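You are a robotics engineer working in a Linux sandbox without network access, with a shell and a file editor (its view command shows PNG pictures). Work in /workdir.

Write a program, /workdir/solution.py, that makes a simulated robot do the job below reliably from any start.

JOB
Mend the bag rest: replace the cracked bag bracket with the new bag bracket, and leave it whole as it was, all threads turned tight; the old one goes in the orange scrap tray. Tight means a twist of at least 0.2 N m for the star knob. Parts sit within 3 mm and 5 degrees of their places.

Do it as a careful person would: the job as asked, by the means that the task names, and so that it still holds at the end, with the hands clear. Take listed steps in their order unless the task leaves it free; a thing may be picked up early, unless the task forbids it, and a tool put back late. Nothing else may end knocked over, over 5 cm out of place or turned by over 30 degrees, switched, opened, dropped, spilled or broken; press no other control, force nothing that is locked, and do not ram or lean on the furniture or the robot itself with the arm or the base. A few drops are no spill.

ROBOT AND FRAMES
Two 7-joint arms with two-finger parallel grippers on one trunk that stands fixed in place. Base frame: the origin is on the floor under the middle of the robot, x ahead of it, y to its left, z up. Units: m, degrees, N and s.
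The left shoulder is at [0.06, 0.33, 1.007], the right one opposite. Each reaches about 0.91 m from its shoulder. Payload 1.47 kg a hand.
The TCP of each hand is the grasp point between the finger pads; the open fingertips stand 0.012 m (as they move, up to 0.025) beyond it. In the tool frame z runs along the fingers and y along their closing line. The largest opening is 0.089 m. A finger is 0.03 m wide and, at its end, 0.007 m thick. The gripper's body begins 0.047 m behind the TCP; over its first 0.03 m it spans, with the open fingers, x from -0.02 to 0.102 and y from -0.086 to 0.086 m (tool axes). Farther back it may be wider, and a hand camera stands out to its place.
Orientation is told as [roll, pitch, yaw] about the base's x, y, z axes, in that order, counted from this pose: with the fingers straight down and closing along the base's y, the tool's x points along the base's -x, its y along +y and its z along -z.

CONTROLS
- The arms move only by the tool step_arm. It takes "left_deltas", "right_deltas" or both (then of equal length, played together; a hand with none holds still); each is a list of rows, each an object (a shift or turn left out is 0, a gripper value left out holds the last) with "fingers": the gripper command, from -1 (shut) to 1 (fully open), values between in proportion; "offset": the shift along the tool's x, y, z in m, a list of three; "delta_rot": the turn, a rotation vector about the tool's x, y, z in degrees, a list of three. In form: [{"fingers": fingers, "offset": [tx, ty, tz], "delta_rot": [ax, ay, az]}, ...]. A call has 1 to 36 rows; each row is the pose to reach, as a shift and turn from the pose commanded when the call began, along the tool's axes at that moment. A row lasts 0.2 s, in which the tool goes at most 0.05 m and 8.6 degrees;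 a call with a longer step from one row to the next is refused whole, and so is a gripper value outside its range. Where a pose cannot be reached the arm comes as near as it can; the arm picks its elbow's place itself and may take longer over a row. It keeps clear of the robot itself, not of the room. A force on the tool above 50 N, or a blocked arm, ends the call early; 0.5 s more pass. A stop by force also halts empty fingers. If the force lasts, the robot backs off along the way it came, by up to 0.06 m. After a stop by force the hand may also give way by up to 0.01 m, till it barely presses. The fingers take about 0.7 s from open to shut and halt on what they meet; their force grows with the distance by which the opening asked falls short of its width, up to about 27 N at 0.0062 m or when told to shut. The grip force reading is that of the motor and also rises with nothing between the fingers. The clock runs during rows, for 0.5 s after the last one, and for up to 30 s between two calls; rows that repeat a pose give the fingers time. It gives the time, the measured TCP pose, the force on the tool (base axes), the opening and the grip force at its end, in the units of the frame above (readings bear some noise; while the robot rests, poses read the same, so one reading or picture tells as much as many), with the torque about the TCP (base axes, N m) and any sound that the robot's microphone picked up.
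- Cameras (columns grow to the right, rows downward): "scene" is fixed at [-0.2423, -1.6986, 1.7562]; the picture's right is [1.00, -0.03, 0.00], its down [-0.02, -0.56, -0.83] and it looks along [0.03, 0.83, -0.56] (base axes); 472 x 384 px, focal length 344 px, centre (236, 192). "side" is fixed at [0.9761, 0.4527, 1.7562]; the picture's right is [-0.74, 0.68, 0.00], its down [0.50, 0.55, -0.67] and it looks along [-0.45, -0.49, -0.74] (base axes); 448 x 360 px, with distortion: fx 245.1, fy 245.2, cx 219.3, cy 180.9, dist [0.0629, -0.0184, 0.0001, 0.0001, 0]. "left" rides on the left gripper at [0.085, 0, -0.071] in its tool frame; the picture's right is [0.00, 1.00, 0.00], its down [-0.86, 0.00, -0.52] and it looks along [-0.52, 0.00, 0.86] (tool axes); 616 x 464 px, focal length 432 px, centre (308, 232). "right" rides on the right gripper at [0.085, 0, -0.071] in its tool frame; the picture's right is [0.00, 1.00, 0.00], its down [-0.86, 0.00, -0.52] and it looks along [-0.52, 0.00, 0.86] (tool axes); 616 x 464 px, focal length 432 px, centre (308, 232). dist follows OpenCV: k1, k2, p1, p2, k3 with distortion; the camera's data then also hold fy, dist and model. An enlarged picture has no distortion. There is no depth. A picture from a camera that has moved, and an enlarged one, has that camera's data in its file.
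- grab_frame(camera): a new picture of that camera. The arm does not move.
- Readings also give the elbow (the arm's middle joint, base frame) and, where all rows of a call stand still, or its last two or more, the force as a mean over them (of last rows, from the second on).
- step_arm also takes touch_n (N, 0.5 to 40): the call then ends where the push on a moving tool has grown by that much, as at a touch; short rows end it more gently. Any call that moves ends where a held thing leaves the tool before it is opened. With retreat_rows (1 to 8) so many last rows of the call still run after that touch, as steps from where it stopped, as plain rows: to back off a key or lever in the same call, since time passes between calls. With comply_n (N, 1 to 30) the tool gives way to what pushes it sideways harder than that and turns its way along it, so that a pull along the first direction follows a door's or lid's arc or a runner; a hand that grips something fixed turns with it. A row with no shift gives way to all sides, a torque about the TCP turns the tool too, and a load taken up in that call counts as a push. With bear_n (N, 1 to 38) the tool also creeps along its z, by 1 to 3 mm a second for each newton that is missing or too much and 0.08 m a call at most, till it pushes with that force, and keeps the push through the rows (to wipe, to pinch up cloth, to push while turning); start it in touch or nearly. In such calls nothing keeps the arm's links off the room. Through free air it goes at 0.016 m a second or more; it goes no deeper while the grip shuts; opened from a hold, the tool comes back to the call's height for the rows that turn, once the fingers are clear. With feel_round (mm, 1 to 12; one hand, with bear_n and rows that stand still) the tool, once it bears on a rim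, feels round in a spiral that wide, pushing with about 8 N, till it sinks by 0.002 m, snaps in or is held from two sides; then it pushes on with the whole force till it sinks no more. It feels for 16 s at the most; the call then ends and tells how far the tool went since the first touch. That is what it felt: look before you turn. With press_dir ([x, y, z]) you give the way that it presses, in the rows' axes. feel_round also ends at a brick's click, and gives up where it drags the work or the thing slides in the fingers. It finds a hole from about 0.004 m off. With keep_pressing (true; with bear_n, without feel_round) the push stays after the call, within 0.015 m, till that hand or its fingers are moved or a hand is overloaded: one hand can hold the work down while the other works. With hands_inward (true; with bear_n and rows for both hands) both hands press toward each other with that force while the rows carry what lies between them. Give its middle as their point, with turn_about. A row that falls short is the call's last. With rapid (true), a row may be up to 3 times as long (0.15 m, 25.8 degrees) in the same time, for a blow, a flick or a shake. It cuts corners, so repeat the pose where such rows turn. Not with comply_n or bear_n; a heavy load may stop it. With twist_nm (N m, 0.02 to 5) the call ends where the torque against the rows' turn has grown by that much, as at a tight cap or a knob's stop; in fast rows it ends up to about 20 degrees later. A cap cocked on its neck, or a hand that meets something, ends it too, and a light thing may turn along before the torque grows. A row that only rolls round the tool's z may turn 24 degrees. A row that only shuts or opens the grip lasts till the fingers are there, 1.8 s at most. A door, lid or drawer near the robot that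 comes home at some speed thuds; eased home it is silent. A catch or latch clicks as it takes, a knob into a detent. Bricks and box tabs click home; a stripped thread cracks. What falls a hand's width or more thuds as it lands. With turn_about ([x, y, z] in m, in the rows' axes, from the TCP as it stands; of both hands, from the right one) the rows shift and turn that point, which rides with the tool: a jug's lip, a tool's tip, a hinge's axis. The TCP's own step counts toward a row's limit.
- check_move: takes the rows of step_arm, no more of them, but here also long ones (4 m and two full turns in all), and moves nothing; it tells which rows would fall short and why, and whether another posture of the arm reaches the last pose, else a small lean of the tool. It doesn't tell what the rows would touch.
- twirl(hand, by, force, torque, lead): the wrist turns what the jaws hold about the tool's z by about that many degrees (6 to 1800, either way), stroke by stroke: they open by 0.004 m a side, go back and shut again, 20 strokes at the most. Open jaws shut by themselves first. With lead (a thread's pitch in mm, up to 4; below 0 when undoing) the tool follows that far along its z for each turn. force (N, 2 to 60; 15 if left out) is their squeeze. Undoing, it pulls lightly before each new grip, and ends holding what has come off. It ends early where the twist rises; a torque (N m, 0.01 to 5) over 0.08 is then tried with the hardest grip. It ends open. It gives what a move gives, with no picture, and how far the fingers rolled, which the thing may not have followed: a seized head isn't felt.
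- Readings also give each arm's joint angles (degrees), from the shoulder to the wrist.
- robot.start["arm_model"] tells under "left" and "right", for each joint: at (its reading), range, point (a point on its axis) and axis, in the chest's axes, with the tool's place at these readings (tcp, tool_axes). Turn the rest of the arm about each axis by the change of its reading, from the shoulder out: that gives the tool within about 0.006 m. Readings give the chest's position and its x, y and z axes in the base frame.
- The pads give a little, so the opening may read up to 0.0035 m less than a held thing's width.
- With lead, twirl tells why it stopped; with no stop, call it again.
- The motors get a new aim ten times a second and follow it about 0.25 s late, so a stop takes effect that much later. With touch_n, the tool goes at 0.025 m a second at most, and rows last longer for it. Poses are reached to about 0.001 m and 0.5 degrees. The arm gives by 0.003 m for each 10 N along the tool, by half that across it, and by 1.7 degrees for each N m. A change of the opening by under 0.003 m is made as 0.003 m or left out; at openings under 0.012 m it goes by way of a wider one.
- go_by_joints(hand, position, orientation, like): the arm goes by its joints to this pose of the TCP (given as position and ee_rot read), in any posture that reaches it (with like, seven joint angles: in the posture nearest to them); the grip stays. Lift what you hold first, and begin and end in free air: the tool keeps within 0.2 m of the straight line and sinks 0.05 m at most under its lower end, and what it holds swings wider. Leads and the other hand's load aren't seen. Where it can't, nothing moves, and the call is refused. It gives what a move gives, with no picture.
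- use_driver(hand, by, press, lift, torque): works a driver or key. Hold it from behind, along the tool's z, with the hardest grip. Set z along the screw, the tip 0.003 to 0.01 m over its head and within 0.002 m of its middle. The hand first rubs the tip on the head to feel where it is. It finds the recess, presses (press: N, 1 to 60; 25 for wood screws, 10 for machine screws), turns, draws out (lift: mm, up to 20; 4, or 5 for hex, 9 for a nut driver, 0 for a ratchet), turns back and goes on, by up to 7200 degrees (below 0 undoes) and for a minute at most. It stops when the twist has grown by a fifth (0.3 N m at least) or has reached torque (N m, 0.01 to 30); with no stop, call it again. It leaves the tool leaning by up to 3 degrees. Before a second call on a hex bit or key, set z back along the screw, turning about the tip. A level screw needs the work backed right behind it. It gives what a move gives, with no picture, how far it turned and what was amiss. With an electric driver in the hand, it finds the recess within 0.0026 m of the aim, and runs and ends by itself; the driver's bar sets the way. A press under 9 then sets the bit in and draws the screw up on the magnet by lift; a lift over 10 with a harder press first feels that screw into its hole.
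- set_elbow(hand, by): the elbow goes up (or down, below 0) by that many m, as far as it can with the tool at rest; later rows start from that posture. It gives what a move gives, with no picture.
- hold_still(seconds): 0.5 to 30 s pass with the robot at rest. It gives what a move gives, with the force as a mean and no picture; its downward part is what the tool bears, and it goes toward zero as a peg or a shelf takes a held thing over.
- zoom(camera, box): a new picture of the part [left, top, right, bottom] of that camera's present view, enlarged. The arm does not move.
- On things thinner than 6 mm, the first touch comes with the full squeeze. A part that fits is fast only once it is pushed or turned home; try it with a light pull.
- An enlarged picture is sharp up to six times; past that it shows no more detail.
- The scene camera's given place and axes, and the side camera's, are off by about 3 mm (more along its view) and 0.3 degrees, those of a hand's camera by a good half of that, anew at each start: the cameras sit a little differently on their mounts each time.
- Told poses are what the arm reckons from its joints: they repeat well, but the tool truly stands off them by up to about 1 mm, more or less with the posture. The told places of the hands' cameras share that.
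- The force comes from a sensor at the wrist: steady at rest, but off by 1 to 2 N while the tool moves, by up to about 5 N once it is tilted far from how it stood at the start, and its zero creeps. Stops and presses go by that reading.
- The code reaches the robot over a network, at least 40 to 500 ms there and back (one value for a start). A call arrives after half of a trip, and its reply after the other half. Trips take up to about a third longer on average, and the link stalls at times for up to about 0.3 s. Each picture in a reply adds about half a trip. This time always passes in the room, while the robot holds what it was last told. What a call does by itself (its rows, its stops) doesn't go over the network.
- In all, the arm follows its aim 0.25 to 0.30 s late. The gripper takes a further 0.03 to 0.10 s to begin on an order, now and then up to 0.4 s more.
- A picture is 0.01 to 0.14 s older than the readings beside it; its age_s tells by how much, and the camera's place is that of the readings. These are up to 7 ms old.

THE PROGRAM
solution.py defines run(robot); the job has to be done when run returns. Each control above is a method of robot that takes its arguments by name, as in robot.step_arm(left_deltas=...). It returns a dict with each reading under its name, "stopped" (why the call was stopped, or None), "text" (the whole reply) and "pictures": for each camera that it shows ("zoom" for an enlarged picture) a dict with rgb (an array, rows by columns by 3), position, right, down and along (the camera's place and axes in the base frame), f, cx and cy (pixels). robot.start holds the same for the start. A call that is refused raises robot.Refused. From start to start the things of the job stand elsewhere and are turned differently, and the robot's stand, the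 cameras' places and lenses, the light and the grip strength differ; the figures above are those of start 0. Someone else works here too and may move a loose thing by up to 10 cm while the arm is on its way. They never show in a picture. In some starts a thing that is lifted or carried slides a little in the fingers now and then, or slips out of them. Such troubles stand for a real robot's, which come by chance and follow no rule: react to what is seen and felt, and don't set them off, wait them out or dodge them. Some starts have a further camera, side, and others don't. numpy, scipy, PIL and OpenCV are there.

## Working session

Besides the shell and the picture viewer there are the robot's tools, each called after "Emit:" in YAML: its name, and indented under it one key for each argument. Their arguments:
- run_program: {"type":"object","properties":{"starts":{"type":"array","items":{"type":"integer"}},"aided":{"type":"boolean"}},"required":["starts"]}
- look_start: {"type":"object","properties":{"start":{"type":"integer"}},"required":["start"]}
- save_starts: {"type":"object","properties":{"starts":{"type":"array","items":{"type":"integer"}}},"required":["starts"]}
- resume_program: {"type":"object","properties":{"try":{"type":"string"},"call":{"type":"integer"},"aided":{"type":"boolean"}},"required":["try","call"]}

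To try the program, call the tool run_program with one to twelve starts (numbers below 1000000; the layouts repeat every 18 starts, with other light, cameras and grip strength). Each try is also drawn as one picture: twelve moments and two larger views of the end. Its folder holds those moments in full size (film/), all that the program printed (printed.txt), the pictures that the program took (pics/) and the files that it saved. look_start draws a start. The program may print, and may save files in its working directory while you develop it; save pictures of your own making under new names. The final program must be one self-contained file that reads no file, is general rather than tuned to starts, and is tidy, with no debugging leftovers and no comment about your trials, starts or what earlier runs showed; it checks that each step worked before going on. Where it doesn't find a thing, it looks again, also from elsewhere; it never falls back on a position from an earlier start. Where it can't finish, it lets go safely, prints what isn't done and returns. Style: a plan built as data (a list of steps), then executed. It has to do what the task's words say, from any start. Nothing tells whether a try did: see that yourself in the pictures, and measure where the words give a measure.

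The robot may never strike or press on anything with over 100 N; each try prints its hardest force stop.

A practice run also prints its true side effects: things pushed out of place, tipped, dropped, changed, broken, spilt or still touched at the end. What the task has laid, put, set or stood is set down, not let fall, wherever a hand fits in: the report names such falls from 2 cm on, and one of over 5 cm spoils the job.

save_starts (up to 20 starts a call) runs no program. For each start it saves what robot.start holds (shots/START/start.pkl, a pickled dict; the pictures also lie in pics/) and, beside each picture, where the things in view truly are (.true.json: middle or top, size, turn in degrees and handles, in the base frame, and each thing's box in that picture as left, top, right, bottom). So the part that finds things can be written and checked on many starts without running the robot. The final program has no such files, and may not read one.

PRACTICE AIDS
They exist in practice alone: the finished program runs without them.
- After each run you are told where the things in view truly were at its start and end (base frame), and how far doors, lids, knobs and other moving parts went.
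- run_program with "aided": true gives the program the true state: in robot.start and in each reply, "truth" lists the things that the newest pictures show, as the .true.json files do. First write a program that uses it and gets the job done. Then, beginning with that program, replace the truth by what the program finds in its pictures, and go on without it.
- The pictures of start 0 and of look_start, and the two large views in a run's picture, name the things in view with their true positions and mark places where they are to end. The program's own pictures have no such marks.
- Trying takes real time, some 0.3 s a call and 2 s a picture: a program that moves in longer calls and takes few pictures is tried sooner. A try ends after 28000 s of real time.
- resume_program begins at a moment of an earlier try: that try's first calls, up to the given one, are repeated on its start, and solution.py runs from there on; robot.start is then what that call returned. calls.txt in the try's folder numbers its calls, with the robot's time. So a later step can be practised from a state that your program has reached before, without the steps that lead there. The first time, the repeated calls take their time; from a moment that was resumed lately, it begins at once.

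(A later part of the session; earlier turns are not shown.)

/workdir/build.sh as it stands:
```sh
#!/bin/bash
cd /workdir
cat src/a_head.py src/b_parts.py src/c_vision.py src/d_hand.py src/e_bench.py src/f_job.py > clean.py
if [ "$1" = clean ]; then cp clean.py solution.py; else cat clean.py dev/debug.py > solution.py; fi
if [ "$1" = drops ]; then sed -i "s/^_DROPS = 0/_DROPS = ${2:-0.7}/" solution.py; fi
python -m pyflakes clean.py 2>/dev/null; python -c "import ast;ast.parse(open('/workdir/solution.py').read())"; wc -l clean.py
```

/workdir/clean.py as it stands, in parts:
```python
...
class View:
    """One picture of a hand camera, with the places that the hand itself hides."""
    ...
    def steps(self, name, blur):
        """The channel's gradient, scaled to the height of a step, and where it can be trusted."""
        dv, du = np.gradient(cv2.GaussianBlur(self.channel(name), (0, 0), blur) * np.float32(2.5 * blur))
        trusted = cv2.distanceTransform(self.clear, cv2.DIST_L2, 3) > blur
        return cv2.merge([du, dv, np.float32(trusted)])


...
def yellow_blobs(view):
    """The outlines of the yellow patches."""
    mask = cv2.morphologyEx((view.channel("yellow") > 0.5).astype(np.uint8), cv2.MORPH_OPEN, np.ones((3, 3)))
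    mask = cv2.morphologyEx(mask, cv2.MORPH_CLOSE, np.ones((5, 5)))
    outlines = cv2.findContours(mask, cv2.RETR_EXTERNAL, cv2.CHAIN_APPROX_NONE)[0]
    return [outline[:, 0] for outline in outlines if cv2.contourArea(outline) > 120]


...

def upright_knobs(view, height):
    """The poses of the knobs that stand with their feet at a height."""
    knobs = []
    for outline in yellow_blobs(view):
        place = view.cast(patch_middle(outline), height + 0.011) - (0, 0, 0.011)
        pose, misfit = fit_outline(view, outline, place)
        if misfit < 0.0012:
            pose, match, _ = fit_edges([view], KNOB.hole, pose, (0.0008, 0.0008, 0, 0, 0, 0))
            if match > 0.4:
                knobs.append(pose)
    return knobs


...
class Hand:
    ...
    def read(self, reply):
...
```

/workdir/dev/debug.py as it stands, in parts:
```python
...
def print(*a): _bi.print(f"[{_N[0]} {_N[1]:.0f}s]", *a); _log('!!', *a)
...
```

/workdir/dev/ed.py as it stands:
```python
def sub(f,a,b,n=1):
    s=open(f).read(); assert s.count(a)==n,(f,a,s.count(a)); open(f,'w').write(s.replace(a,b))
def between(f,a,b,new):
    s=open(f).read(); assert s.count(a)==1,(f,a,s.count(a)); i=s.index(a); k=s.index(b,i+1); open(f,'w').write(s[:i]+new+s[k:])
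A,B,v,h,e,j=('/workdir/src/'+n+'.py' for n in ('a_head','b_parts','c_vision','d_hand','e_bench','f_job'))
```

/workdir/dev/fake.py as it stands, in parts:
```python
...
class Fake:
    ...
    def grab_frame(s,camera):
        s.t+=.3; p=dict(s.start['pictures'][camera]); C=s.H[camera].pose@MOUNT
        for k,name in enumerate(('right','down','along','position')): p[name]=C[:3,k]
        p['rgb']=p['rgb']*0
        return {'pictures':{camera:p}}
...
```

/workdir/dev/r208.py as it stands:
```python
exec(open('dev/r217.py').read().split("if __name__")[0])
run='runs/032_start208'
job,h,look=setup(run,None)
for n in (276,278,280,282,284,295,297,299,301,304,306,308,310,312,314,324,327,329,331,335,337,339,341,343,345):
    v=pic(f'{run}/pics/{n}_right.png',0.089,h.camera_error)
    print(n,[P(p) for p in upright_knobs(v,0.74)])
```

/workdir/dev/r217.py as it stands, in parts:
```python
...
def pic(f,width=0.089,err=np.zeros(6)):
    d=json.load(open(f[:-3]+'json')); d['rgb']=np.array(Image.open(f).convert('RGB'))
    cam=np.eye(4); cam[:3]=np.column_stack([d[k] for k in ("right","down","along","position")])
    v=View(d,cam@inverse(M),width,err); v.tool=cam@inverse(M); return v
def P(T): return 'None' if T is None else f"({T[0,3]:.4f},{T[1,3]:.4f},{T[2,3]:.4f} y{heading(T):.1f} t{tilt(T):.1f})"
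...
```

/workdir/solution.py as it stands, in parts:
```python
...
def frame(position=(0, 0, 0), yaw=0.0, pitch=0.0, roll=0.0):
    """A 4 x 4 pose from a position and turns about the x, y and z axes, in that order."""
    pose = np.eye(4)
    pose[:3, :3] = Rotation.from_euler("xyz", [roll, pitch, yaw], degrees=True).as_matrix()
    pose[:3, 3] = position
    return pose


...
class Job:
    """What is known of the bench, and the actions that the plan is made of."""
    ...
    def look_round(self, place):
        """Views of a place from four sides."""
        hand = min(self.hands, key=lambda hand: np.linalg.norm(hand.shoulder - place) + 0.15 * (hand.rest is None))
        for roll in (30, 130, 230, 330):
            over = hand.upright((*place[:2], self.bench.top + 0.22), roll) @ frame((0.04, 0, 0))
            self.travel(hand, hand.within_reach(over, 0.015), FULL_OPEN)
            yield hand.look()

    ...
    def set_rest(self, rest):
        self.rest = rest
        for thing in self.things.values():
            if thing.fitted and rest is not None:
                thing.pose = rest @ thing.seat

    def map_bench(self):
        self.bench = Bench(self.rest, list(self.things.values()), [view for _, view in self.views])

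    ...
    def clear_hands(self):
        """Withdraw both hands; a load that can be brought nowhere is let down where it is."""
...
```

```bash
cd /workdir && python - <<'EOF'
exec(open('dev/ed.py').read())
sub(v, '''def upright_knobs(view, height):
    """The poses of the knobs that stand with their feet at a height."""
    knobs = []
    for outline in yellow_blobs(view):
''', '''def round_pieces(outline):
    """A patch's outline, cut in two if it is as long as two knobs side by side."""
    centred = outline - outline.mean(0)
    _, (length, width), (axis, _) = np.linalg.svd(centred, full_matrices=False)
    return [outline[side * centred @ axis > 0] for side in (-1, 1)] if 1.5 < length / width < 2.5 else [outline]


def upright_knobs(view, height):
    """The poses of the knobs that stand with their feet at a height."""
    knobs = []
    for outline in itertools.chain(*map(round_pieces, yellow_blobs(view))):
''')
EOF
./build.sh; python dev/r208.py
```

```text
1579 clean.py
276 ['(0.5760,-0.0505,0.7400 y0.0 t0.0)', '(0.5736,-0.0830,0.7400 y0.0 t0.0)']
278 ['(0.5764,-0.0503,0.7400 y0.0 t0.0)', '(0.5740,-0.0829,0.7400 y0.0 t0.0)']
280 ['(0.5737,-0.0829,0.7400 y0.0 t0.0)', '(0.5761,-0.0505,0.7400 y0.0 t0.0)']
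282 ['(0.5742,-0.0833,0.7400 y0.0 t0.0)', '(0.5765,-0.0508,0.7400 y0.0 t0.0)']
284 ['(0.5743,-0.0829,0.7400 y0.0 t0.0)', '(0.5765,-0.0503,0.7400 y0.0 t0.0)']
295 ['(0.5742,-0.0830,0.7400 y0.0 t0.0)', '(0.5762,-0.0506,0.7400 y0.0 t0.0)']
297 ['(0.5762,-0.0506,0.7400 y0.0 t0.0)', '(0.5742,-0.0831,0.7400 y0.0 t0.0)']
299 ['(0.5741,-0.0827,0.7400 y0.0 t0.0)', '(0.5761,-0.0502,0.7400 y0.0 t0.0)']
301 ['(0.5743,-0.0833,0.7400 y0.0 t0.0)', '(0.5763,-0.0508,0.7400 y0.0 t0.0)']
304 ['(0.5767,-0.0502,0.7400 y0.0 t0.0)', '(0.5746,-0.0827,0.7400 y0.0 t0.0)']
306 ['(0.5763,-0.0506,0.7400 y0.0 t0.0)', '(0.5742,-0.0830,0.7400 y0.0 t0.0)']
308 ['(0.5763,-0.0505,0.7400 y0.0 t0.0)', '(0.5742,-0.0831,0.7400 y0.0 t0.0)']
310 ['(0.5740,-0.0827,0.7400 y0.0 t0.0)', '(0.5761,-0.0503,0.7400 y0.0 t0.0)']
312 ['(0.5744,-0.0828,0.7400 y0.0 t0.0)', '(0.5765,-0.0505,0.7400 y0.0 t0.0)']
314 ['(0.5767,-0.0503,0.7400 y0.0 t0.0)', '(0.5748,-0.0829,0.7400 y0.0 t0.0)']
324 ['(0.5747,-0.0826,0.7400 y0.0 t0.0)', '(0.5763,-0.0505,0.7400 y0.0 t0.0)']
327 ['(0.5762,-0.0507,0.7400 y0.0 t0.0)', '(0.5746,-0.0829,0.7400 y0.0 t0.0)']
329 ['(0.5743,-0.0825,0.7400 y0.0 t0.0)', '(0.5760,-0.0502,0.7400 y0.0 t0.0)']
331 ['(0.5746,-0.0830,0.7400 y0.0 t0.0)', '(0.5764,-0.0507,0.7400 y0.0 t0.0)']
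335 ['(0.5767,-0.0502,0.7400 y0.0 t0.0)', '(0.5750,-0.0825,0.7400 y0.0 t0.0)']
337 ['(0.5747,-0.0828,0.7400 y0.0 t0.0)', '(0.5765,-0.0506,0.7400 y0.0 t0.0)']
339 ['(0.5760,-0.0507,0.7400 y0.0 t0.0)', '(0.5744,-0.0830,0.7400 y0.0 t0.0)']
341 ['(0.5743,-0.0826,0.7400 y0.0 t0.0)', '(0.5760,-0.0502,0.7400 y0.0 t0.0)']
343 ['(0.5747,-0.0826,0.7400 y0.0 t0.0)', '(0.5764,-0.0503,0.7400 y0.0 t0.0)']
345 ['(0.5767,-0.0501,0.7400 y0.0 t0.0)', '(0.5747,-0.0826,0.7400 y0.0 t0.0)']
```

```bash
cd /workdir && cat > dev/split_eval.py <<'EOF'
exec(open('dev/r217.py').read().split("if __name__")[0])
_y=yellow_blobs
def yellow_blobs(view): return [o for o in _y(view) if len(round_pieces(o))==2]
n=k=0
for r in sorted(glob.glob(sys.argv[1])):
    for f in sorted(glob.glob(r+'/pics/*_left.png')+glob.glob(r+'/pics/*_right.png')):
        v=pic(f); b=yellow_blobs(v); n+=1; k+=len(b)
        if b:
            for hgt in (0.74,0.806):
                ps=upright_knobs(v,hgt)
                if ps: print(f[5:],hgt,[P(p)[:22] for p in ps])
        View.steps.cache_clear()
print(n,'pictures',k,'long patches')
EOF
(timeout 550 python dev/split_eval.py 'runs/03[23]_start2?[0-7]' > dev/h1.txt & timeout 550 python dev/split_eval.py 'runs/031*' > dev/h2.txt; wait); tail -n 40 dev/h1.txt dev/h2.txt
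```

```text
==> dev/h1.txt <==
518 pictures 74 long patches

==> dev/h2.txt <==
553 pictures 119 long patches
```

Emit:
run_program:
  starts: [217,208,140,141,142,143,144,145,146,153]
  aided: true

```text
start 217: the program ran to its end; ended at 569 s after 245 calls; force stops 0; side effects: none; picture: runs/034_start217/film.png
truly, at the start (base frame, m): new bag bracket middle [0.705, -0.345, 0.765], turned 168.0 degrees; clamp plate middle [0.73, -0.125, 0.802], turned -90.0 degrees; star knob middle [0.73, -0.091, 0.815], turned -90.0 degrees; star knob middle [0.73, -0.159, 0.815], turned -90.0 degrees; cracked bag bracket middle [0.73, -0.125, 0.807], turned -90.0 degrees; scrap top [0.71, 0.066, 0.744], turned -8.0 degrees; green grinding wheel middle [0.7, 0.235, 0.78], turned -90.0 degrees; reducing bush middle [0.62, 0.325, 0.749], turned -90.0 degrees; round wooden prop middle [0.7, 0.235, 0.755], turned -90.0 degrees; orange scrap tray middle [0.71, 0.066, 0.755], turned -8.0 degrees; brass hand nut middle [0.695, 0.338, 0.748], turned -90.0 degrees; paper blotter middle [0.635, 0.41, 0.758], turned -90.0 degrees
truly, at the end (base frame, m): new bag bracket middle [0.729, -0.126, 0.807], turned -90.0 degrees; clamp plate middle [0.73, -0.126, 0.802], turned -90.0 degrees; star knob middle [0.73, -0.091, 0.815], turned -121.0 degrees; star knob middle [0.73, -0.159, 0.815], turned -117.0 degrees; cracked bag bracket middle [0.714, 0.066, 0.769], turned 172.0 degrees; scrap top [0.71, 0.066, 0.744], turned -8.0 degrees; reducing bush middle [0.62, 0.325, 0.749], turned -90.0 degrees; paper blotter middle [0.635, 0.41, 0.758], turned -90.0 degrees; green plug middle [0.597, -0.504, 0.746], turned 0.0 degrees; blotter rest middle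 [0.635, 0.455, 0.751], turned -90.0 degrees; paper blotter middle [0.635, 0.5, 0.758], turned -90.0 degrees; green grinding wheel middle [0.7, 0.235, 0.78], turned -90.0 degrees; brass hand nut middle [0.695, 0.338, 0.748], turned -90.0 degrees; round wooden prop middle [0.7, 0.235, 0.755], turned -90.0 degrees
[244 564s] Done: the new bracket is fitted, both knobs are tight and the cracked bracket is in the tray.
[245 569s] cpu 19 rss 327

start 208: the program ran to its end; ended at 655 s after 263 calls; force stops 0; side effects: none; picture: runs/034_start208/film.png
truly, at the start (base frame, m): new bag bracket middle [0.665, -0.306, 0.765], turned 10.0 degrees; clamp plate middle [0.68, -0.075, 0.802], turned -90.0 degrees; star knob middle [0.68, -0.041, 0.815], turned -90.0 degrees; star knob middle [0.68, -0.109, 0.815], turned -90.0 degrees; cracked bag bracket middle [0.68, -0.075, 0.807], turned -90.0 degrees; scrap top [0.713, 0.123, 0.744], turned -6.0 degrees; green grinding wheel middle [0.65, 0.285, 0.78], turned -90.0 degrees; round wooden prop middle [0.65, 0.285, 0.755], turned -90.0 degrees; orange scrap tray middle [0.713, 0.123, 0.755], turned -6.0 degrees; reducing bush middle [0.57, 0.375, 0.749], turned -90.0 degrees; brass hand nut middle [0.645, 0.388, 0.748], turned -90.0 degrees; paper blotter middle [0.585, 0.46, 0.758], turned -90.0 degrees
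truly, at the end (base frame, m): new bag bracket middle [0.681, -0.075, 0.807], turned 90.0 degrees; clamp plate middle [0.68, -0.075, 0.802], turned -90.0 degrees; star knob middle [0.68, -0.041, 0.815], turned -127.0 degrees; star knob middle [0.68, -0.109, 0.815], turned -94.0 degrees; cracked bag bracket middle [0.715, 0.122, 0.769], turned -7.0 degrees; scrap top [0.713, 0.123, 0.744], turned -6.0 degrees; reducing bush middle [0.57, 0.375, 0.749], turned -90.0 degrees; green plug middle [0.547, -0.454, 0.746], turned 0.0 degrees; paper blotter middle [0.585, 0.46, 0.758], turned -90.0 degrees; green grinding wheel middle [0.65, 0.285, 0.78], turned -90.0 degrees; brass hand nut middle [0.645, 0.388, 0.748], turned -90.0 degrees; round wooden prop middle [0.65, 0.285, 0.755], turned -90.0 degrees; blotter rest middle [0.585, 0.505, 0.751], turned -90.0 degrees; red plug middle [0.635, -0.439, 0.746], turned 0.0 degrees; paper blotter middle [0.585, 0.55, 0.758], turned -90.0 degrees; blue plug middle [0.679, -0.434, 0.746], turned 0.0 degrees
[262 649s] Done: the new bracket is fitted, both knobs are tight and the cracked bracket is in the tray.
[263 654s] cpu 10 rss 236

start 140: the program ran to its end; ended at 527 s after 238 calls; force stops 0; side effects: none; picture: runs/034_start140/film.png
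truly, at the start (base frame, m): new bag bracket middle [0.602, -0.263, 0.765], turned -82.0 degrees; clamp plate middle [0.68, -0.125, 0.802], turned -90.0 degrees; star knob middle [0.68, -0.091, 0.815], turned -90.0 degrees; star knob middle [0.68, -0.159, 0.815], turned -90.0 degrees; cracked bag bracket middle [0.68, -0.125, 0.807], turned -90.0 degrees; scrap top [0.742, 0.063, 0.744], turned -7.0 degrees; green grinding wheel middle [0.65, 0.235, 0.78], turned -90.0 degrees; reducing bush middle [0.57, 0.325, 0.749], turned -90.0 degrees; round wooden prop middle [0.65, 0.235, 0.755], turned -90.0 degrees
truly, at the end (base frame, m): new bag bracket middle [0.68, -0.126, 0.807], turned -90.0 degrees; clamp plate middle [0.681, -0.125, 0.802], turned -90.0 degrees; star knob middle [0.68, -0.091, 0.815], turned -96.0 degrees; star knob middle [0.68, -0.159, 0.815], turned -144.0 degrees; cracked bag bracket middle [0.742, 0.063, 0.769], turned 173.0 degrees; scrap top [0.742, 0.063, 0.744], turned -7.0 degrees; reducing bush middle [0.57, 0.325, 0.749], turned -90.0 degrees; paper blotter middle [0.585, 0.41, 0.758], turned -90.0 degrees; blotter rest middle [0.585, 0.455, 0.751], turned -90.0 degrees; green plug middle [0.547, -0.504, 0.746], turned 0.0 degrees; paper blotter middle [0.585, 0.5, 0.758], turned -90.0 degrees; green grinding wheel middle [0.65, 0.235, 0.78], turned -90.0 degrees; brass hand nut middle [0.645, 0.338, 0.748], turned -90.0 degrees; yellow plug middle [0.596, -0.51, 0.746], turned 180.0 degrees; round wooden prop middle [0.65, 0.235, 0.755], turned -90.0 degrees
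[237 522s] Done: the new bracket is fitted, both knobs are tight and the cracked bracket is in the tray.
[238 526s] cpu 9 rss 228

start 141: the program ran to its end; ended at 747 s after 289 calls; force stops 0; side effects: none; picture: runs/034_start141/film.png
truly, at the start (base frame, m): new bag bracket middle [0.794, -0.039, 0.765], turned -101.0 degrees; clamp plate middle [0.68, 0.025, 0.802], turned -90.0 degrees; star knob middle [0.68, 0.059, 0.815], turned -90.0 degrees; star knob middle [0.68, -0.009, 0.815], turned -90.0 degrees; cracked bag bracket middle [0.68, 0.025, 0.807], turned -90.0 degrees; scrap top [0.68, 0.228, 0.744], turned -6.0 degrees; green plug middle [0.547, -0.354, 0.746], turned 0.0 degrees; yellow plug middle [0.597, -0.36, 0.746], turned 180.0 degrees; red plug middle [0.635, -0.339, 0.746], turned 0.0 degrees; blue plug middle [0.679, -0.334, 0.746], turned 0.0 degrees; green grinding wheel middle [0.65, 0.385, 0.78], turned -90.0 degrees; orange scrap tray middle [0.68, 0.228, 0.755], turned -6.0 degrees; round wooden prop middle [0.65, 0.385, 0.755], turned -90.0 degrees
truly, at the end (base frame, m): new bag bracket middle [0.68, 0.025, 0.807], turned -90.0 degrees; clamp plate middle [0.681, 0.025, 0.802], turned -90.0 degrees; star knob middle [0.68, 0.059, 0.815], turned -176.0 degrees; star knob middle [0.68, -0.009, 0.815], turned -110.0 degrees; cracked bag bracket middle [0.681, 0.228, 0.769], turned -5.0 degrees; scrap top [0.68, 0.228, 0.744], turned -6.0 degrees; green plug middle [0.547, -0.354, 0.746], turned 0.0 degrees; yellow plug middle [0.597, -0.36, 0.746], turned 180.0 degrees; green grinding wheel middle [0.65, 0.385, 0.78], turned -90.0 degrees; reducing bush middle [0.57, 0.475, 0.749], turned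 -90.0 degrees; red plug middle [0.635, -0.339, 0.746], turned 0.0 degrees; round wooden prop middle [0.65, 0.385, 0.755], turned -90.0 degrees; paper blotter middle [0.585, 0.56, 0.758], turned -90.0 degrees; brass hand nut middle [0.645, 0.488, 0.748], turned -90.0 degrees; blue plug middle [0.679, -0.334, 0.746], turned 0.0 degrees; orange scrap tray middle [0.68, 0.228, 0.755], turned -6.0 degrees
[287 737s] Done: the new bracket is fitted, both knobs are tight and the cracked bracket is in the tray.
[289 747s] cpu 10 rss 234

start 142: the program ran to its end; ended at 575 s after 251 calls; force stops 0; side effects: none; picture: runs/034_start142/film.png
truly, at the start (base frame, m): new bag bracket middle [0.575, -0.249, 0.765], turned 92.0 degrees; clamp plate middle [0.68, -0.075, 0.802], turned -90.0 degrees; star knob middle [0.68, -0.041, 0.815], turned -90.0 degrees; star knob middle [0.68, -0.109, 0.815], turned -90.0 degrees; cracked bag bracket middle [0.68, -0.075, 0.807], turned -90.0 degrees; scrap top [0.676, 0.109, 0.744], turned -5.0 degrees; green grinding wheel middle [0.65, 0.285, 0.78], turned -90.0 degrees; round wooden prop middle [0.65, 0.285, 0.755], turned -90.0 degrees; reducing bush middle [0.57, 0.375, 0.749], turned -90.0 degrees; orange scrap tray middle [0.676, 0.109, 0.755], turned -5.0 degrees; brass hand nut middle [0.645, 0.388, 0.748], turned -90.0 degrees; paper blotter middle [0.585, 0.46, 0.758], turned -90.0 degrees
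truly, at the end (base frame, m): new bag bracket middle [0.681, -0.075, 0.807], turned 90.0 degrees; clamp plate middle [0.68, -0.074, 0.802], turned -90.0 degrees; star knob middle [0.68, -0.041, 0.815], turned -97.0 degrees; star knob middle [0.68, -0.109, 0.815], turned -95.0 degrees; cracked bag bracket middle [0.677, 0.109, 0.769], turned 175.0 degrees; scrap top [0.676, 0.109, 0.744], turned -5.0 degrees; reducing bush middle [0.57, 0.375, 0.749], turned -90.0 degrees; green plug middle [0.547, -0.454, 0.746], turned 0.0 degrees; paper blotter middle [0.585, 0.46, 0.758], turned -90.0 degrees; green grinding wheel middle [0.65, 0.285, 0.78], turned -90.0 degrees; brass hand nut middle [0.645, 0.388, 0.748], turned -90.0 degrees; blotter rest middle [0.585, 0.505, 0.751], turned -90.0 degrees; round wooden prop middle [0.65, 0.285, 0.755], turned -90.0 degrees; red plug middle [0.635, -0.439, 0.746], turned 0.0 degrees; blue plug middle [0.679, -0.434, 0.746], turned 0.0 degrees
[250 569s] Done: the new bracket is fitted, both knobs are tight and the cracked bracket is in the tray.
[251 574s] cpu 9 rss 236

start 143: the program ran to its end; ended at 733 s after 288 calls; force stops 0; side effects: none; picture: runs/034_start143/film.png
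truly, at the start (base frame, m): new bag bracket middle [0.796, -0.087, 0.765], turned 92.0 degrees; clamp plate middle [0.68, -0.025, 0.802], turned -90.0 degrees; star knob middle [0.68, 0.009, 0.815], turned -90.0 degrees; star knob middle [0.68, -0.059, 0.815], turned -90.0 degrees; cracked bag bracket middle [0.68, -0.025, 0.807], turned -90.0 degrees; scrap top [0.684, 0.187, 0.744], turned 4.0 degrees
truly, at the end (base frame, m): new bag bracket middle [0.68, -0.024, 0.807], turned 90.0 degrees; clamp plate middle [0.681, -0.026, 0.802], turned -90.0 degrees; star knob middle [0.68, 0.009, 0.815], turned -101.0 degrees; star knob middle [0.68, -0.059, 0.815], turned -93.0 degrees; cracked bag bracket middle [0.688, 0.187, 0.769], turned 4.0 degrees; scrap top [0.684, 0.187, 0.744], turned 4.0 degrees; green plug middle [0.547, -0.404, 0.746], turned 0.0 degrees; reducing bush middle [0.57, 0.425, 0.749], turned -90.0 degrees; green grinding wheel middle [0.65, 0.335, 0.78], turned -90.0 degrees; yellow plug middle [0.597, -0.41, 0.746], turned -180.0 degrees; paper blotter middle [0.585, 0.51, 0.758], turned -90.0 degrees; round wooden prop middle [0.65, 0.335, 0.755], turned -90.0 degrees; red plug middle [0.635, -0.388, 0.746], turned 0.0 degrees; brass hand nut middle [0.645, 0.438, 0.748], turned -90.0 degrees; blue plug middle [0.679, -0.383, 0.746], turned 0.0 degrees; blotter rest middle [0.585, 0.555, 0.751], turned -90.0 degrees
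[287 727s] Done: the new bracket is fitted, both knobs are tight and the cracked bracket is in the tray.
[288 733s] cpu 10 rss 239

start 144: the program ran to its end; ended at 654 s after 285 calls; force stops 0; side effects: none; picture: runs/034_start144/film.png
truly, at the start (base frame, m): new bag bracket middle [0.675, -0.178, 0.765], turned 13.0 degrees; clamp plate middle [0.68, 0.025, 0.802], turned -90.0 degrees; star knob middle [0.68, 0.059, 0.815], turned -90.0 degrees; star knob middle [0.68, -0.009, 0.815], turned -90.0 degrees; cracked bag bracket middle [0.68, 0.025, 0.807], turned -90.0 degrees; scrap top [0.676, 0.224, 0.744], turned 3.0 degrees; green plug middle [0.547, -0.354, 0.746], turned 0.0 degrees; yellow plug middle [0.597, -0.36, 0.746], turned 180.0 degrees; red plug middle [0.635, -0.339, 0.746], turned 0.0 degrees; green grinding wheel middle [0.65, 0.385, 0.78], turned -90.0 degrees; orange scrap tray middle [0.676, 0.224, 0.755], turned 3.0 degrees; blue plug middle [0.679, -0.334, 0.746], turned 0.0 degrees; round wooden prop middle [0.65, 0.385, 0.755], turned -90.0 degrees; reducing bush middle [0.57, 0.475, 0.749], turned -90.0 degrees
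truly, at the end (base frame, m): new bag bracket middle [0.68, 0.025, 0.807], turned 90.0 degrees; clamp plate middle [0.681, 0.024, 0.802], turned -90.0 degrees; star knob middle [0.68, 0.059, 0.815], turned -180.0 degrees; star knob middle [0.68, -0.009, 0.815], turned 148.0 degrees; cracked bag bracket middle [0.68, 0.224, 0.769], turned 3.0 degrees; scrap top [0.676, 0.224, 0.744], turned 3.0 degrees; green plug middle [0.547, -0.354, 0.746], turned 0.0 degrees; yellow plug middle [0.597, -0.36, 0.746], turned 180.0 degrees; green grinding wheel middle [0.65, 0.385, 0.78], turned -90.0 degrees; reducing bush middle [0.57, 0.475, 0.749], turned -90.0 degrees; red plug middle [0.635, -0.339, 0.746], turned 0.0 degrees; paper blotter middle [0.585, 0.56, 0.758], turned -90.0 degrees; blue plug middle [0.679, -0.334, 0.746], turned 0.0 degrees; brass hand nut middle [0.645, 0.488, 0.748], turned -90.0 degrees; orange scrap tray middle [0.676, 0.224, 0.755], turned 3.0 degrees; blotter rest middle [0.585, 0.605, 0.751], turned -90.0 degrees
[283 644s] Done: the new bracket is fitted, both knobs are tight and the cracked bracket is in the tray.
[285 654s] cpu 10 rss 236

start 145: the program ran to its end; ended at 546 s after 256 calls; force stops 0; side effects: none; picture: runs/034_start145/film.png
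truly, at the start (base frame, m): new bag bracket middle [0.705, -0.345, 0.765], turned 168.0 degrees; clamp plate middle [0.73, -0.125, 0.802], turned -90.0 degrees; star knob middle [0.73, -0.091, 0.815], turned -90.0 degrees; star knob middle [0.73, -0.159, 0.815], turned -90.0 degrees; cracked bag bracket middle [0.73, -0.125, 0.807], turned -90.0 degrees; scrap top [0.71, 0.066, 0.744], turned -8.0 degrees; green plug middle [0.597, -0.504, 0.746], turned 0.0 degrees; yellow plug middle [0.646, -0.511, 0.746], turned 180.0 degrees; red plug middle [0.685, -0.489, 0.746], turned 0.0 degrees; blue plug middle [0.729, -0.484, 0.746], turned 0.0 degrees
truly, at the end (base frame, m): new bag bracket middle [0.73, -0.126, 0.807], turned -90.0 degrees; clamp plate middle [0.729, -0.125, 0.802], turned -90.0 degrees; star knob middle [0.73, -0.091, 0.815], turned -124.0 degrees; star knob middle [0.73, -0.159, 0.815], turned -176.0 degrees; cracked bag bracket middle [0.712, 0.066, 0.769], turned 172.0 degrees; scrap top [0.71, 0.066, 0.744], turned -8.0 degrees; reducing bush middle [0.62, 0.325, 0.749], turned -90.0 degrees; paper blotter middle [0.635, 0.41, 0.758], turned -90.0 degrees; green plug middle [0.597, -0.504, 0.746], turned 0.0 degrees; blotter rest middle [0.635, 0.455, 0.751], turned -90.0 degrees; green grinding wheel middle [0.7, 0.235, 0.78], turned -90.0 degrees; brass hand nut middle [0.695, 0.338, 0.748], turned -90.0 degrees; round wooden prop middle [0.7, 0.235, 0.755], turned -90.0 degrees
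[255 541s] Done: the new bracket is fitted, both knobs are tight and the cracked bracket is in the tray.
[256 546s] cpu 9 rss 225

start 146: the program ran to its end; ended at 579 s after 253 calls; force stops 0; side effects: none; picture: runs/034_start146/film.png
truly, at the start (base frame, m): new bag bracket middle [0.692, -0.284, 0.765], turned -178.0 degrees; clamp plate middle [0.68, -0.075, 0.802], turned -90.0 degrees; star knob middle [0.68, -0.041, 0.815], turned -90.0 degrees; star knob middle [0.68, -0.109, 0.815], turned -90.0 degrees; cracked bag bracket middle [0.68, -0.075, 0.807], turned -90.0 degrees; scrap top [0.689, 0.139, 0.744], turned 9.0 degrees; green plug middle [0.547, -0.454, 0.746], turned 0.0 degrees
truly, at the end (base frame, m): new bag bracket middle [0.68, -0.076, 0.807], turned -90.0 degrees; clamp plate middle [0.681, -0.075, 0.802], turned -90.0 degrees; star knob middle [0.68, -0.041, 0.815], turned -125.0 degrees; star knob middle [0.68, -0.109, 0.815], turned -88.0 degrees; cracked bag bracket middle [0.69, 0.14, 0.769], turned 9.0 degrees; scrap top [0.689, 0.139, 0.744], turned 9.0 degrees; reducing bush middle [0.57, 0.375, 0.749], turned -90.0 degrees; green plug middle [0.547, -0.454, 0.746], turned 0.0 degrees; paper blotter middle [0.585, 0.46, 0.758], turned -90.0 degrees; green grinding wheel middle [0.65, 0.285, 0.78], turned -90.0 degrees; brass hand nut middle [0.645, 0.388, 0.748], turned -90.0 degrees; blotter rest middle [0.585, 0.505, 0.751], turned -90.0 degrees; round wooden prop middle [0.65, 0.285, 0.755], turned -90.0 degrees; red plug middle [0.635, -0.439, 0.746], turned 0.0 degrees; blue plug middle [0.679, -0.434, 0.746], turned 0.0 degrees
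[252 574s] Done: the new bracket is fitted, both knobs are tight and the cracked bracket is in the tray.
[253 579s] cpu 10 rss 239

start 153: the program ran to its end; ended at 539 s after 238 calls; force stops 0; side effects: none; picture: runs/034_start153/film.png
truly, at the start (base frame, m): new bag bracket middle [0.624, -0.158, 0.765], turned -99.0 degrees; clamp plate middle [0.73, -0.125, 0.802], turned -90.0 degrees; star knob middle [0.73, -0.091, 0.815], turned -90.0 degrees; star knob middle [0.73, -0.159, 0.815], turned -90.0 degrees; cracked bag bracket middle [0.73, -0.125, 0.807], turned -90.0 degrees; scrap top [0.704, 0.092, 0.744], turned -6.0 degrees; green plug middle [0.597, -0.504, 0.746], turned 0.0 degrees; yellow plug middle [0.646, -0.511, 0.746], turned 180.0 degrees; red plug middle [0.685, -0.489, 0.746], turned 0.0 degrees
truly, at the end (base frame, m): new bag bracket middle [0.73, -0.126, 0.807], turned -90.0 degrees; clamp plate middle [0.731, -0.124, 0.802], turned -90.0 degrees; star knob middle [0.73, -0.091, 0.815], turned -154.0 degrees; star knob middle [0.73, -0.159, 0.815], turned -143.0 degrees; cracked bag bracket middle [0.707, 0.092, 0.769], turned 175.0 degrees; scrap top [0.704, 0.092, 0.744], turned -6.0 degrees; reducing bush middle [0.62, 0.325, 0.749], turned -90.0 degrees; paper blotter middle [0.635, 0.41, 0.758], turned -90.0 degrees; green plug middle [0.597, -0.504, 0.746], turned 0.0 degrees; blotter rest middle [0.635, 0.455, 0.751], turned -90.0 degrees; paper blotter middle [0.635, 0.5, 0.758], turned -90.0 degrees; green grinding wheel middle [0.7, 0.235, 0.78], turned -90.0 degrees; brass hand nut middle [0.695, 0.338, 0.748], turned -90.0 degrees; round wooden prop middle [0.7, 0.235, 0.755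], turned -90.0 degrees
[237 534s] Done: the new bracket is fitted, both knobs are tight and the cracked bracket is in the tray.
[238 539s] cpu 8 rss 224
```

```bash
cd /workdir && python - <<'EOF'
import glob,re,collections,numpy as np
S=collections.defaultdict(list)
for f in sorted(glob.glob('runs/034*/debug.txt')+glob.glob('runs/030*/debug.txt')):
    run=f.split('/')[1][-3:]; pend=[]
    for l in open(f):
        m=re.search(r'fit (\w+) \(([-\d.]+),([-\d.]+),([-\d.]+).* m([\d.]+) s([\d.]+) d \[([^\]]*)\]',l)
        if m: pend.append((m[1],float(m[5]),float(m[6]),np.linalg.norm(np.array(m[7].split(),float)),float(m[4]))); continue
        m=re.search(r'\]  < (\w+) ?(.*)',l)
        if m:
            if m[1] in('leave','check_grip','sight','lower') and pend:
                key=(m[1],pend[-1][0],'seat' if pend[-1][4]>0.77 else 'low')
                best=max(pend[-2:],key=lambda p:p[1]) if m[1]=='check_grip' else pend[-1]
                S[key].append((best[1],best[2],best[3],run))
            if m[1]=='tighten': S['tighten','',''].append((float(m[2].split()[-1]),0,0,run))
            if m[1]=='knob_excess': S['excess','',''].append((abs(float(m[2].split()[-1]))*1e3,0,0,run))
            pend=[]
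for k,v in sorted(S.items()):
    v.sort(); print(k,len(v),'low:',[(x[0],x[3]) for x in v[:5]],'high',v[-1][0],'minshare',min(x[1] for x in v),'maxd',round(max(x[2] for x in v),1))
EOF
grep -c "search 4" runs/034*/debug.txt; grep -n "search 4" -B12 runs/034_start217/debug.txt | grep -v truth | cut -c1-190 | grep -v "     \. "
```

```text
('check_grip', 'BRACKET', 'low') 5 low: [(0.62, '141'), (0.75, '107'), (0.76, '125'), (0.81, '120'), (0.81, '143')] high 0.81 minshare 0.16 maxd 2.6
('check_grip', 'BRACKET', 'seat') 41 low: [(0.5, '107'), (0.55, '217'), (0.58, '126'), (0.6, '153'), (0.61, '122')] high 0.81 minshare 0.31 maxd 7.8
('check_grip', 'HOLE', 'seat') 40 low: [(0.6, '140'), (0.67, '110'), (0.67, '217'), (0.68, '144'), (0.69, '208')] high 0.81 minshare 1.0 maxd 4.7
('check_grip', 'PLATE', 'low') 20 low: [(0.56, '107'), (0.61, '153'), (0.62, '120'), (0.63, '124'), (0.63, '217')] high 0.74 minshare 0.72 maxd 4.4
('check_grip', 'PLATE', 'seat') 23 low: [(0.64, '123'), (0.65, '127'), (0.67, '127'), (0.68, '217'), (0.68, '140')] high 0.8 minshare 0.67 maxd 4.4
('excess', '', '') 60 low: [(0.0, '123'), (0.0, '124'), (0.0, '124'), (0.0, '126'), (0.0, '126')] high 4.1000000000000005 minshare 0 maxd 0
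('leave', 'BRACKET', 'low') 24 low: [(0.5, '107'), (0.51, '125'), (0.51, '120'), (0.51, '143'), (0.52, '123')] high 0.73 minshare 0.69 maxd 1.6
('leave', 'BRACKET', 'seat') 20 low: [(0.49, '120'), (0.5, '140'), (0.5, '121'), (0.51, '122'), (0.52, '144')] high 0.59 minshare 0.73 maxd 2.5
('leave', 'KNOB', 'low') 39 low: [(0.7, '146'), (0.71, '140'), (0.72, '120'), (0.72, '217'), (0.72, '143')] high 0.77 minshare 1.0 maxd 2.3
('leave', 'PLATE', 'low') 20 low: [(0.65, '208'), (0.67, '125'), (0.67, '143'), (0.68, '144'), (0.68, '140')] high 0.78 minshare 1.0 maxd 2.6
('leave', 'PLATE', 'seat') 20 low: [(0.64, '217'), (0.67, '120'), (0.68, '125'), (0.68, '143'), (0.69, '146')] high 0.79 minshare 1.0 maxd 1.5
('lower', 'TRAY', 'low') 20 low: [(0.77, '143'), (0.78, '153'), (0.79, '127'), (0.8, '123'), (0.8, '141')] high 0.84 minshare 0.2 maxd 6.7
('sight', 'BRACKET', 'low') 28 low: [(0.15, '141'), (0.16, '217'), (0.59, '217'), (0.64, '141'), (0.66, '121')] high 0.77 minshare 0.75 maxd 10.3
('sight', 'HOLE', 'low') 42 low: [(0.78, '144'), (0.79, '107'), (0.79, '217'), (0.79, '126'), (0.79, '143')] high 0.85 minshare 1.0 maxd 0.7
('sight', 'PLATE', 'low') 20 low: [(0.62, '217'), (0.64, '208'), (0.65, '140'), (0.67, '145'), (0.67, '110')] high 0.78 minshare 1.0 maxd 1.4
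('tighten', '', '') 40 low: [(0.3, '107'), (0.3, '107'), (0.3, '120'), (0.3, '121'), (0.3, '142')] high 0.39 minshare 0 maxd 0
runs/034_start140/debug.txt:0
runs/034_start141/debug.txt:0
runs/034_start142/debug.txt:0
runs/034_start143/debug.txt:0
runs/034_start144/debug.txt:0
runs/034_start145/debug.txt:0
runs/034_start146/debug.txt:0
runs/034_start153/debug.txt:0
runs/034_start208/debug.txt:0
runs/034_start217/debug.txt:1
182-[100 242s]    crack None
183-[100 242s]    crack False
184-[100 242s]    crack None
185-[100 242s]  < sight new bracket _ -> None
194:[108 263s]    search 4 304109 6.9s ['(0.7848,-0.3407,0.7384 y168.0 t0.5) m0.64 s0.93', '(0.7849,-0.3407,0.7383 y167.9 t0.5) m0.64 s0.93', '(0.7848,-0.3407,0.7384 y167.9 t0.5) m0.64 s0.93
```

```bash
cd /workdir && grep -h "< knob_excess" runs/034*/debug.txt | awk '{printf "%s ", $NF} NR%3==0 {print ""}'; python - <<'EOF'
import re
L=open('/workdir/runs/031_start133/debug.txt').read().split('\n')
on=False
for l in L:
    m=re.search(r' j ([-\d,]+)',l)
    if m:
        j=list(map(int,m[1].split(',')))
        if j[5]<0 and not on: on=True; n=0
    if on and 'truth' not in l and 'fit ' not in l:
        print(l[:190]); n+=1
        if n>24: break
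EOF
```

```text
-0.0005 -0.0001 -0.0002 
0.0015 -0.0001 -0.0002 
-0.0028 -0.0000 -0.0000 
-0.0036 0.0001 -0.0001 
-0.0031 -0.0000 -0.0000 
0.0016 0.0000 0.0001 
-0.0024 -0.0001 -0.0000 
-0.0039 -0.0002 -0.0001 
-0.0027 0.0001 -0.0001 
0.0007 0.0002 0.0002 
[124 312s]      . r step 16  [0.5633, -0.1524, 0.7862] [-0.1, 55.0, -150.6] F [0.2, 0.0, -0.5] Tz 0.02 w 0.0256 g 28 j -40,60,60,144,12,-53,-61  
[124 312s]  < carry right bench -> (0.5791,-0.1439,0.7432 y-1.5 t19.9)
[125 315s]      . r step 25 {'touch_n': 3} [0.564, -0.1528, 0.7678] [-0.1, 55.1, -150.6] F [0.8, -0.4, 0.3] Tz 0.02 w 0.0256 g 28 j -38,63,57,142,9,-54,-61 STOP stopped in row 12 (right hand
[126 316s]      . r hold 0 {'seconds': 0.5} [0.5639, -0.1527, 0.7678] [-0.1, 55.1, -150.6] F [0.7, -0.3, 0.3] Tz 0.0 w 0.0256 g 28 j -38,63,57,142,9,-54,-61  
[126 316s]  < lower right (0.5791,-0.1439,0.7432 y-1.5 t19.9) -> 0.0014
[127 318s]      . r step 1  [0.5637, -0.1525, 0.7676] [-0.1, 55.1, -150.6] F [0.5, 0.0, -0.3] Tz 0.02 w 0.0363 g 0 j -38,64,57,142,9,-54,-61  
[128 319s]      . r step 5  [0.5096, -0.1827, 0.8108] [-0.1, 55.0, -150.6] F [0.3, 0.4, -0.4] Tz -0.02 w 0.0363 g 0 j -50,54,64,157,10,-55,-58  
[130 321s]      . r set_ 0 {'hand': 'right', 'by': 0.3} [0.5104, -0.1829, 0.8106] [-0.1, 55.1, -150.6] F [0.1, 0.0, -0.9] Tz 0.0 w 0.0363 g 0 j -10,30,18,156,-17,-57,-12  right hand out of r
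[131 327s]      . r step 25  [0.5387, -0.1366, 0.9587] [0.0, -0.2, -10.0] F [0.0, 0.0, -0.3] Tz -0.01 w 0.0888 g 0 j 32,45,-24,55,-163,-82,23  
[133 330s]      . r step 18  [0.5628, -0.1229, 0.9582] [0.4, 0.0, -56.6] F [-0.2, 0.0, -0.4] Tz 0.0 w 0.0888 g 0 j 28,63,-34,25,-150,-96,71  right hand out of reach, approached as far as the
[133 330s] !! Trouble (unscrew the second knob): the right hand did not arrive (out of reach)
[133 330s] == let go safely
[134 331s]      . r hold 0 {'seconds': 0.5} [0.5628, -0.1228, 0.9583] [0.4, 0.0, -56.5] F [-0.2, -0.2, -0.3] Tz 0.0 w 0.0888 g 0 j 28,62,-34,25,-150,-96,71  
[135 332s]      . r hold 0 {'seconds': 0.5} [0.5628, -0.1228, 0.9582] [0.4, 0.0, -56.5] F [-0.3, -0.2, -0.2] Tz 0.0 w 0.0888 g 0 j 28,62,-34,25,-150,-96,71  
[135 332s]  < recover -> None
[135 332s] == unscrew the second knob
[136 335s]      . r step 11  [0.5393, -0.1373, 0.9581] [-0.2, 0.0, -10.0] F [0.1, -0.1, -0.5] Tz -0.01 w 0.0888 g 0 j 34,46,-28,55,-160,-83,21  
[138 338s]      . r step 18  [0.5623, -0.1237, 0.9579] [0.1, -0.1, -56.8] F [0.1, 0.1, 0.0] Tz 0.0 w 0.0888 g 0 j 29,62,-37,27,-148,-96,70  right hand out of reach, approached as far as the 
[138 338s] !! Trouble (unscrew the second knob): the right hand did not arrive (out of reach)
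[138 338s] == let go safely
[139 339s]      . r hold 0 {'seconds': 0.5} [0.5622, -0.1237, 0.9579] [0.1, -0.1, -56.7] F [0.0, -0.1, -0.4] Tz 0.0 w 0.0888 g 0 j 29,62,-37,27,-148,-96,70  
[140 340s]      . r hold 0 {'seconds': 0.5} [0.5622, -0.1237, 0.9579] [0.1, -0.1, -56.7] F [0.0, -0.1, -0.3] Tz 0.0 w 0.0888 g 0 j 29,62,-37,27,-148,-96,70  
[140 340s]  < recover -> None
[140 340s] == unscrew the second knob
[141 343s]      . r step 11  [0.5397, -0.1366, 0.9581] [-0.2, -0.1, -10.2] F [-0.2, -0.3, -0.6] Tz 0.0 w 0.0888 g 0 j 33,46,-27,54,-161,-83,22  
```

```bash
cd /workdir && sed -n 126,130p runs/031_start133/calls.txt && ./build.sh clean && cat >> solution.py <<'EOF'


def run(robot):
    robot.start.setdefault("pictures", {})
    for side in ("left", "right"):
        robot.start["pictures"][side] = robot.grab_frame(camera=side)["pictures"][side]
    job = Job(robot)
    job.set_rest(frame((0.68, -0.125, 0.74), 90) if False else frame(REST_AT, 90))
    for thing in job.things.values():
        if thing.pose is None:
            thing.pose = frame((0.9, 0.6, 0.74))
    job.map_bench()
    job.bench.ground[:] = 0
    hand = job.hands[1]
    hand.rest = job.rest
    print("before", hand.joints)
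    for view in job.look_round(np.array((0.579, -0.144, 0.74))):
        print(np.round(hand.pose[:3, 3], 3), hand.joints)
    job.clear_hands()
EOF
grep -m1 "     rest " runs/031_start133/debug.txt
```

```text
126 316.5 s hold_still
127 317.5 s step_arm
128 319.2 s step_arm
129 319.4 s grab_frame
130 321.3 s set_elbow
1579 clean.py
[17 29s]      rest (0.6793,-0.0749,0.7360 y90.1 t0.0) cam [-0.25 -1.16 -0.75 -0.   -0.03 -0.01] 8
```

```bash
cd /workdir && sed -i 's/    job.set_rest(frame((0.68, -0.125, 0.74), 90) if False else frame(REST_AT, 90))/    job.set_rest(frame((0.68, -0.075, 0.74), 90))/' solution.py && tail -20 solution.py
```

```text
    any(attempt("clear the hands", job.clear_hands) for _ in range(TRIES))


def run(robot):
    robot.start.setdefault("pictures", {})
    for side in ("left", "right"):
        robot.start["pictures"][side] = robot.grab_frame(camera=side)["pictures"][side]
    job = Job(robot)
    job.set_rest(frame((0.68, -0.075, 0.74), 90))
    for thing in job.things.values():
        if thing.pose is None:
            thing.pose = frame((0.9, 0.6, 0.74))
    job.map_bench()
    job.bench.ground[:] = 0
    hand = job.hands[1]
    hand.rest = job.rest
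    print("before", hand.joints)
    for view in job.look_round(np.array((0.579, -0.144, 0.74))):
        print(np.round(hand.pose[:3, 3], 3), hand.joints)
    job.clear_hands()
```

Emit:
resume_program:
  try: "031_start133"
  call: 128
  aided: true

```text
start 133: the program ran to its end; ended at 361 s after 16 calls; force stops 0; side effects: none; picture: runs/035_start133/film.png
truly, at the start (base frame, m): new bag bracket middle [0.701, -0.28, 0.765], turned -12.0 degrees; clamp plate middle [0.68, -0.075, 0.802], turned -90.0 degrees; star knob middle [0.68, -0.041, 0.815], turned -90.0 degrees; star knob middle [0.68, -0.109, 0.815], turned -90.0 degrees; cracked bag bracket middle [0.68, -0.075, 0.807], turned -90.0 degrees; scrap top [0.674, 0.13, 0.744], turned -15.0 degrees; green grinding wheel middle [0.65, 0.285, 0.78], turned -90.0 degrees; orange scrap tray middle [0.674, 0.13, 0.755], turned -15.0 degrees; round wooden prop middle [0.65, 0.285, 0.755], turned -90.0 degrees; reducing bush middle [0.57, 0.375, 0.749], turned -90.0 degrees; brass hand nut middle [0.645, 0.388, 0.748], turned -90.0 degrees; green plug middle [0.547, -0.454, 0.746], turned 0.0 degrees; paper blotter middle [0.585, 0.46, 0.758], turned -90.0 degrees
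truly, at the end (base frame, m): new bag bracket middle [0.701, -0.28, 0.765], turned -12.0 degrees; clamp plate middle [0.68, -0.075, 0.802], turned -90.0 degrees; star knob middle [0.576, -0.145, 0.749], turned 26.0 degrees; star knob middle [0.582, -0.072, 0.749], turned -75.0 degrees; cracked bag bracket middle [0.68, -0.075, 0.807], turned -90.0 degrees; scrap top [0.674, 0.13, 0.744], turned -15.0 degrees; reducing bush middle [0.57, 0.375, 0.749], turned -90.0 degrees; green plug middle [0.547, -0.454, 0.746], turned 0.0 degrees; paper blotter middle [0.585, 0.46, 0.758], turned -90.0 degrees; green grinding wheel middle [0.65, 0.285, 0.78], turned -90.0 degrees; yellow plug middle [0.596, -0.46, 0.746], turned 180.0 degrees; brass hand nut middle [0.645, 0.388, 0.748], turned -90.0 degrees; blotter rest middle [0.585, 0.505, 0.751], turned -90.0 degrees; round wooden prop middle [0.65, 0.285, 0.755], turned -90.0 degrees; red plug middle [0.635, -0.439, 0.746], turned 0.0 degrees; paper blotter middle [0.585, 0.55, 0.758], turned -90.0 degrees
before [-50.0, 54.0, 63.8, 157.3, 9.7, -55.1, -58.3]
[ 0.539 -0.137  0.96 ] [24.7, 9.4, -3.0, 106.7, 0.7, 64.0, -148.4]
[ 0.593 -0.107  0.96 ] [31.6, 21.4, -10.7, 90.6, 4.1, 68.4, -49.7]
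[ 0.614 -0.164  0.96 ] [39.0, 23.3, -27.4, 90.3, 11.3, 69.1, 39.7]
[ 0.553 -0.174  0.96 ] [57.4, 12.5, -43.2, 106.6, 9.4, 64.4, 141.2]
```

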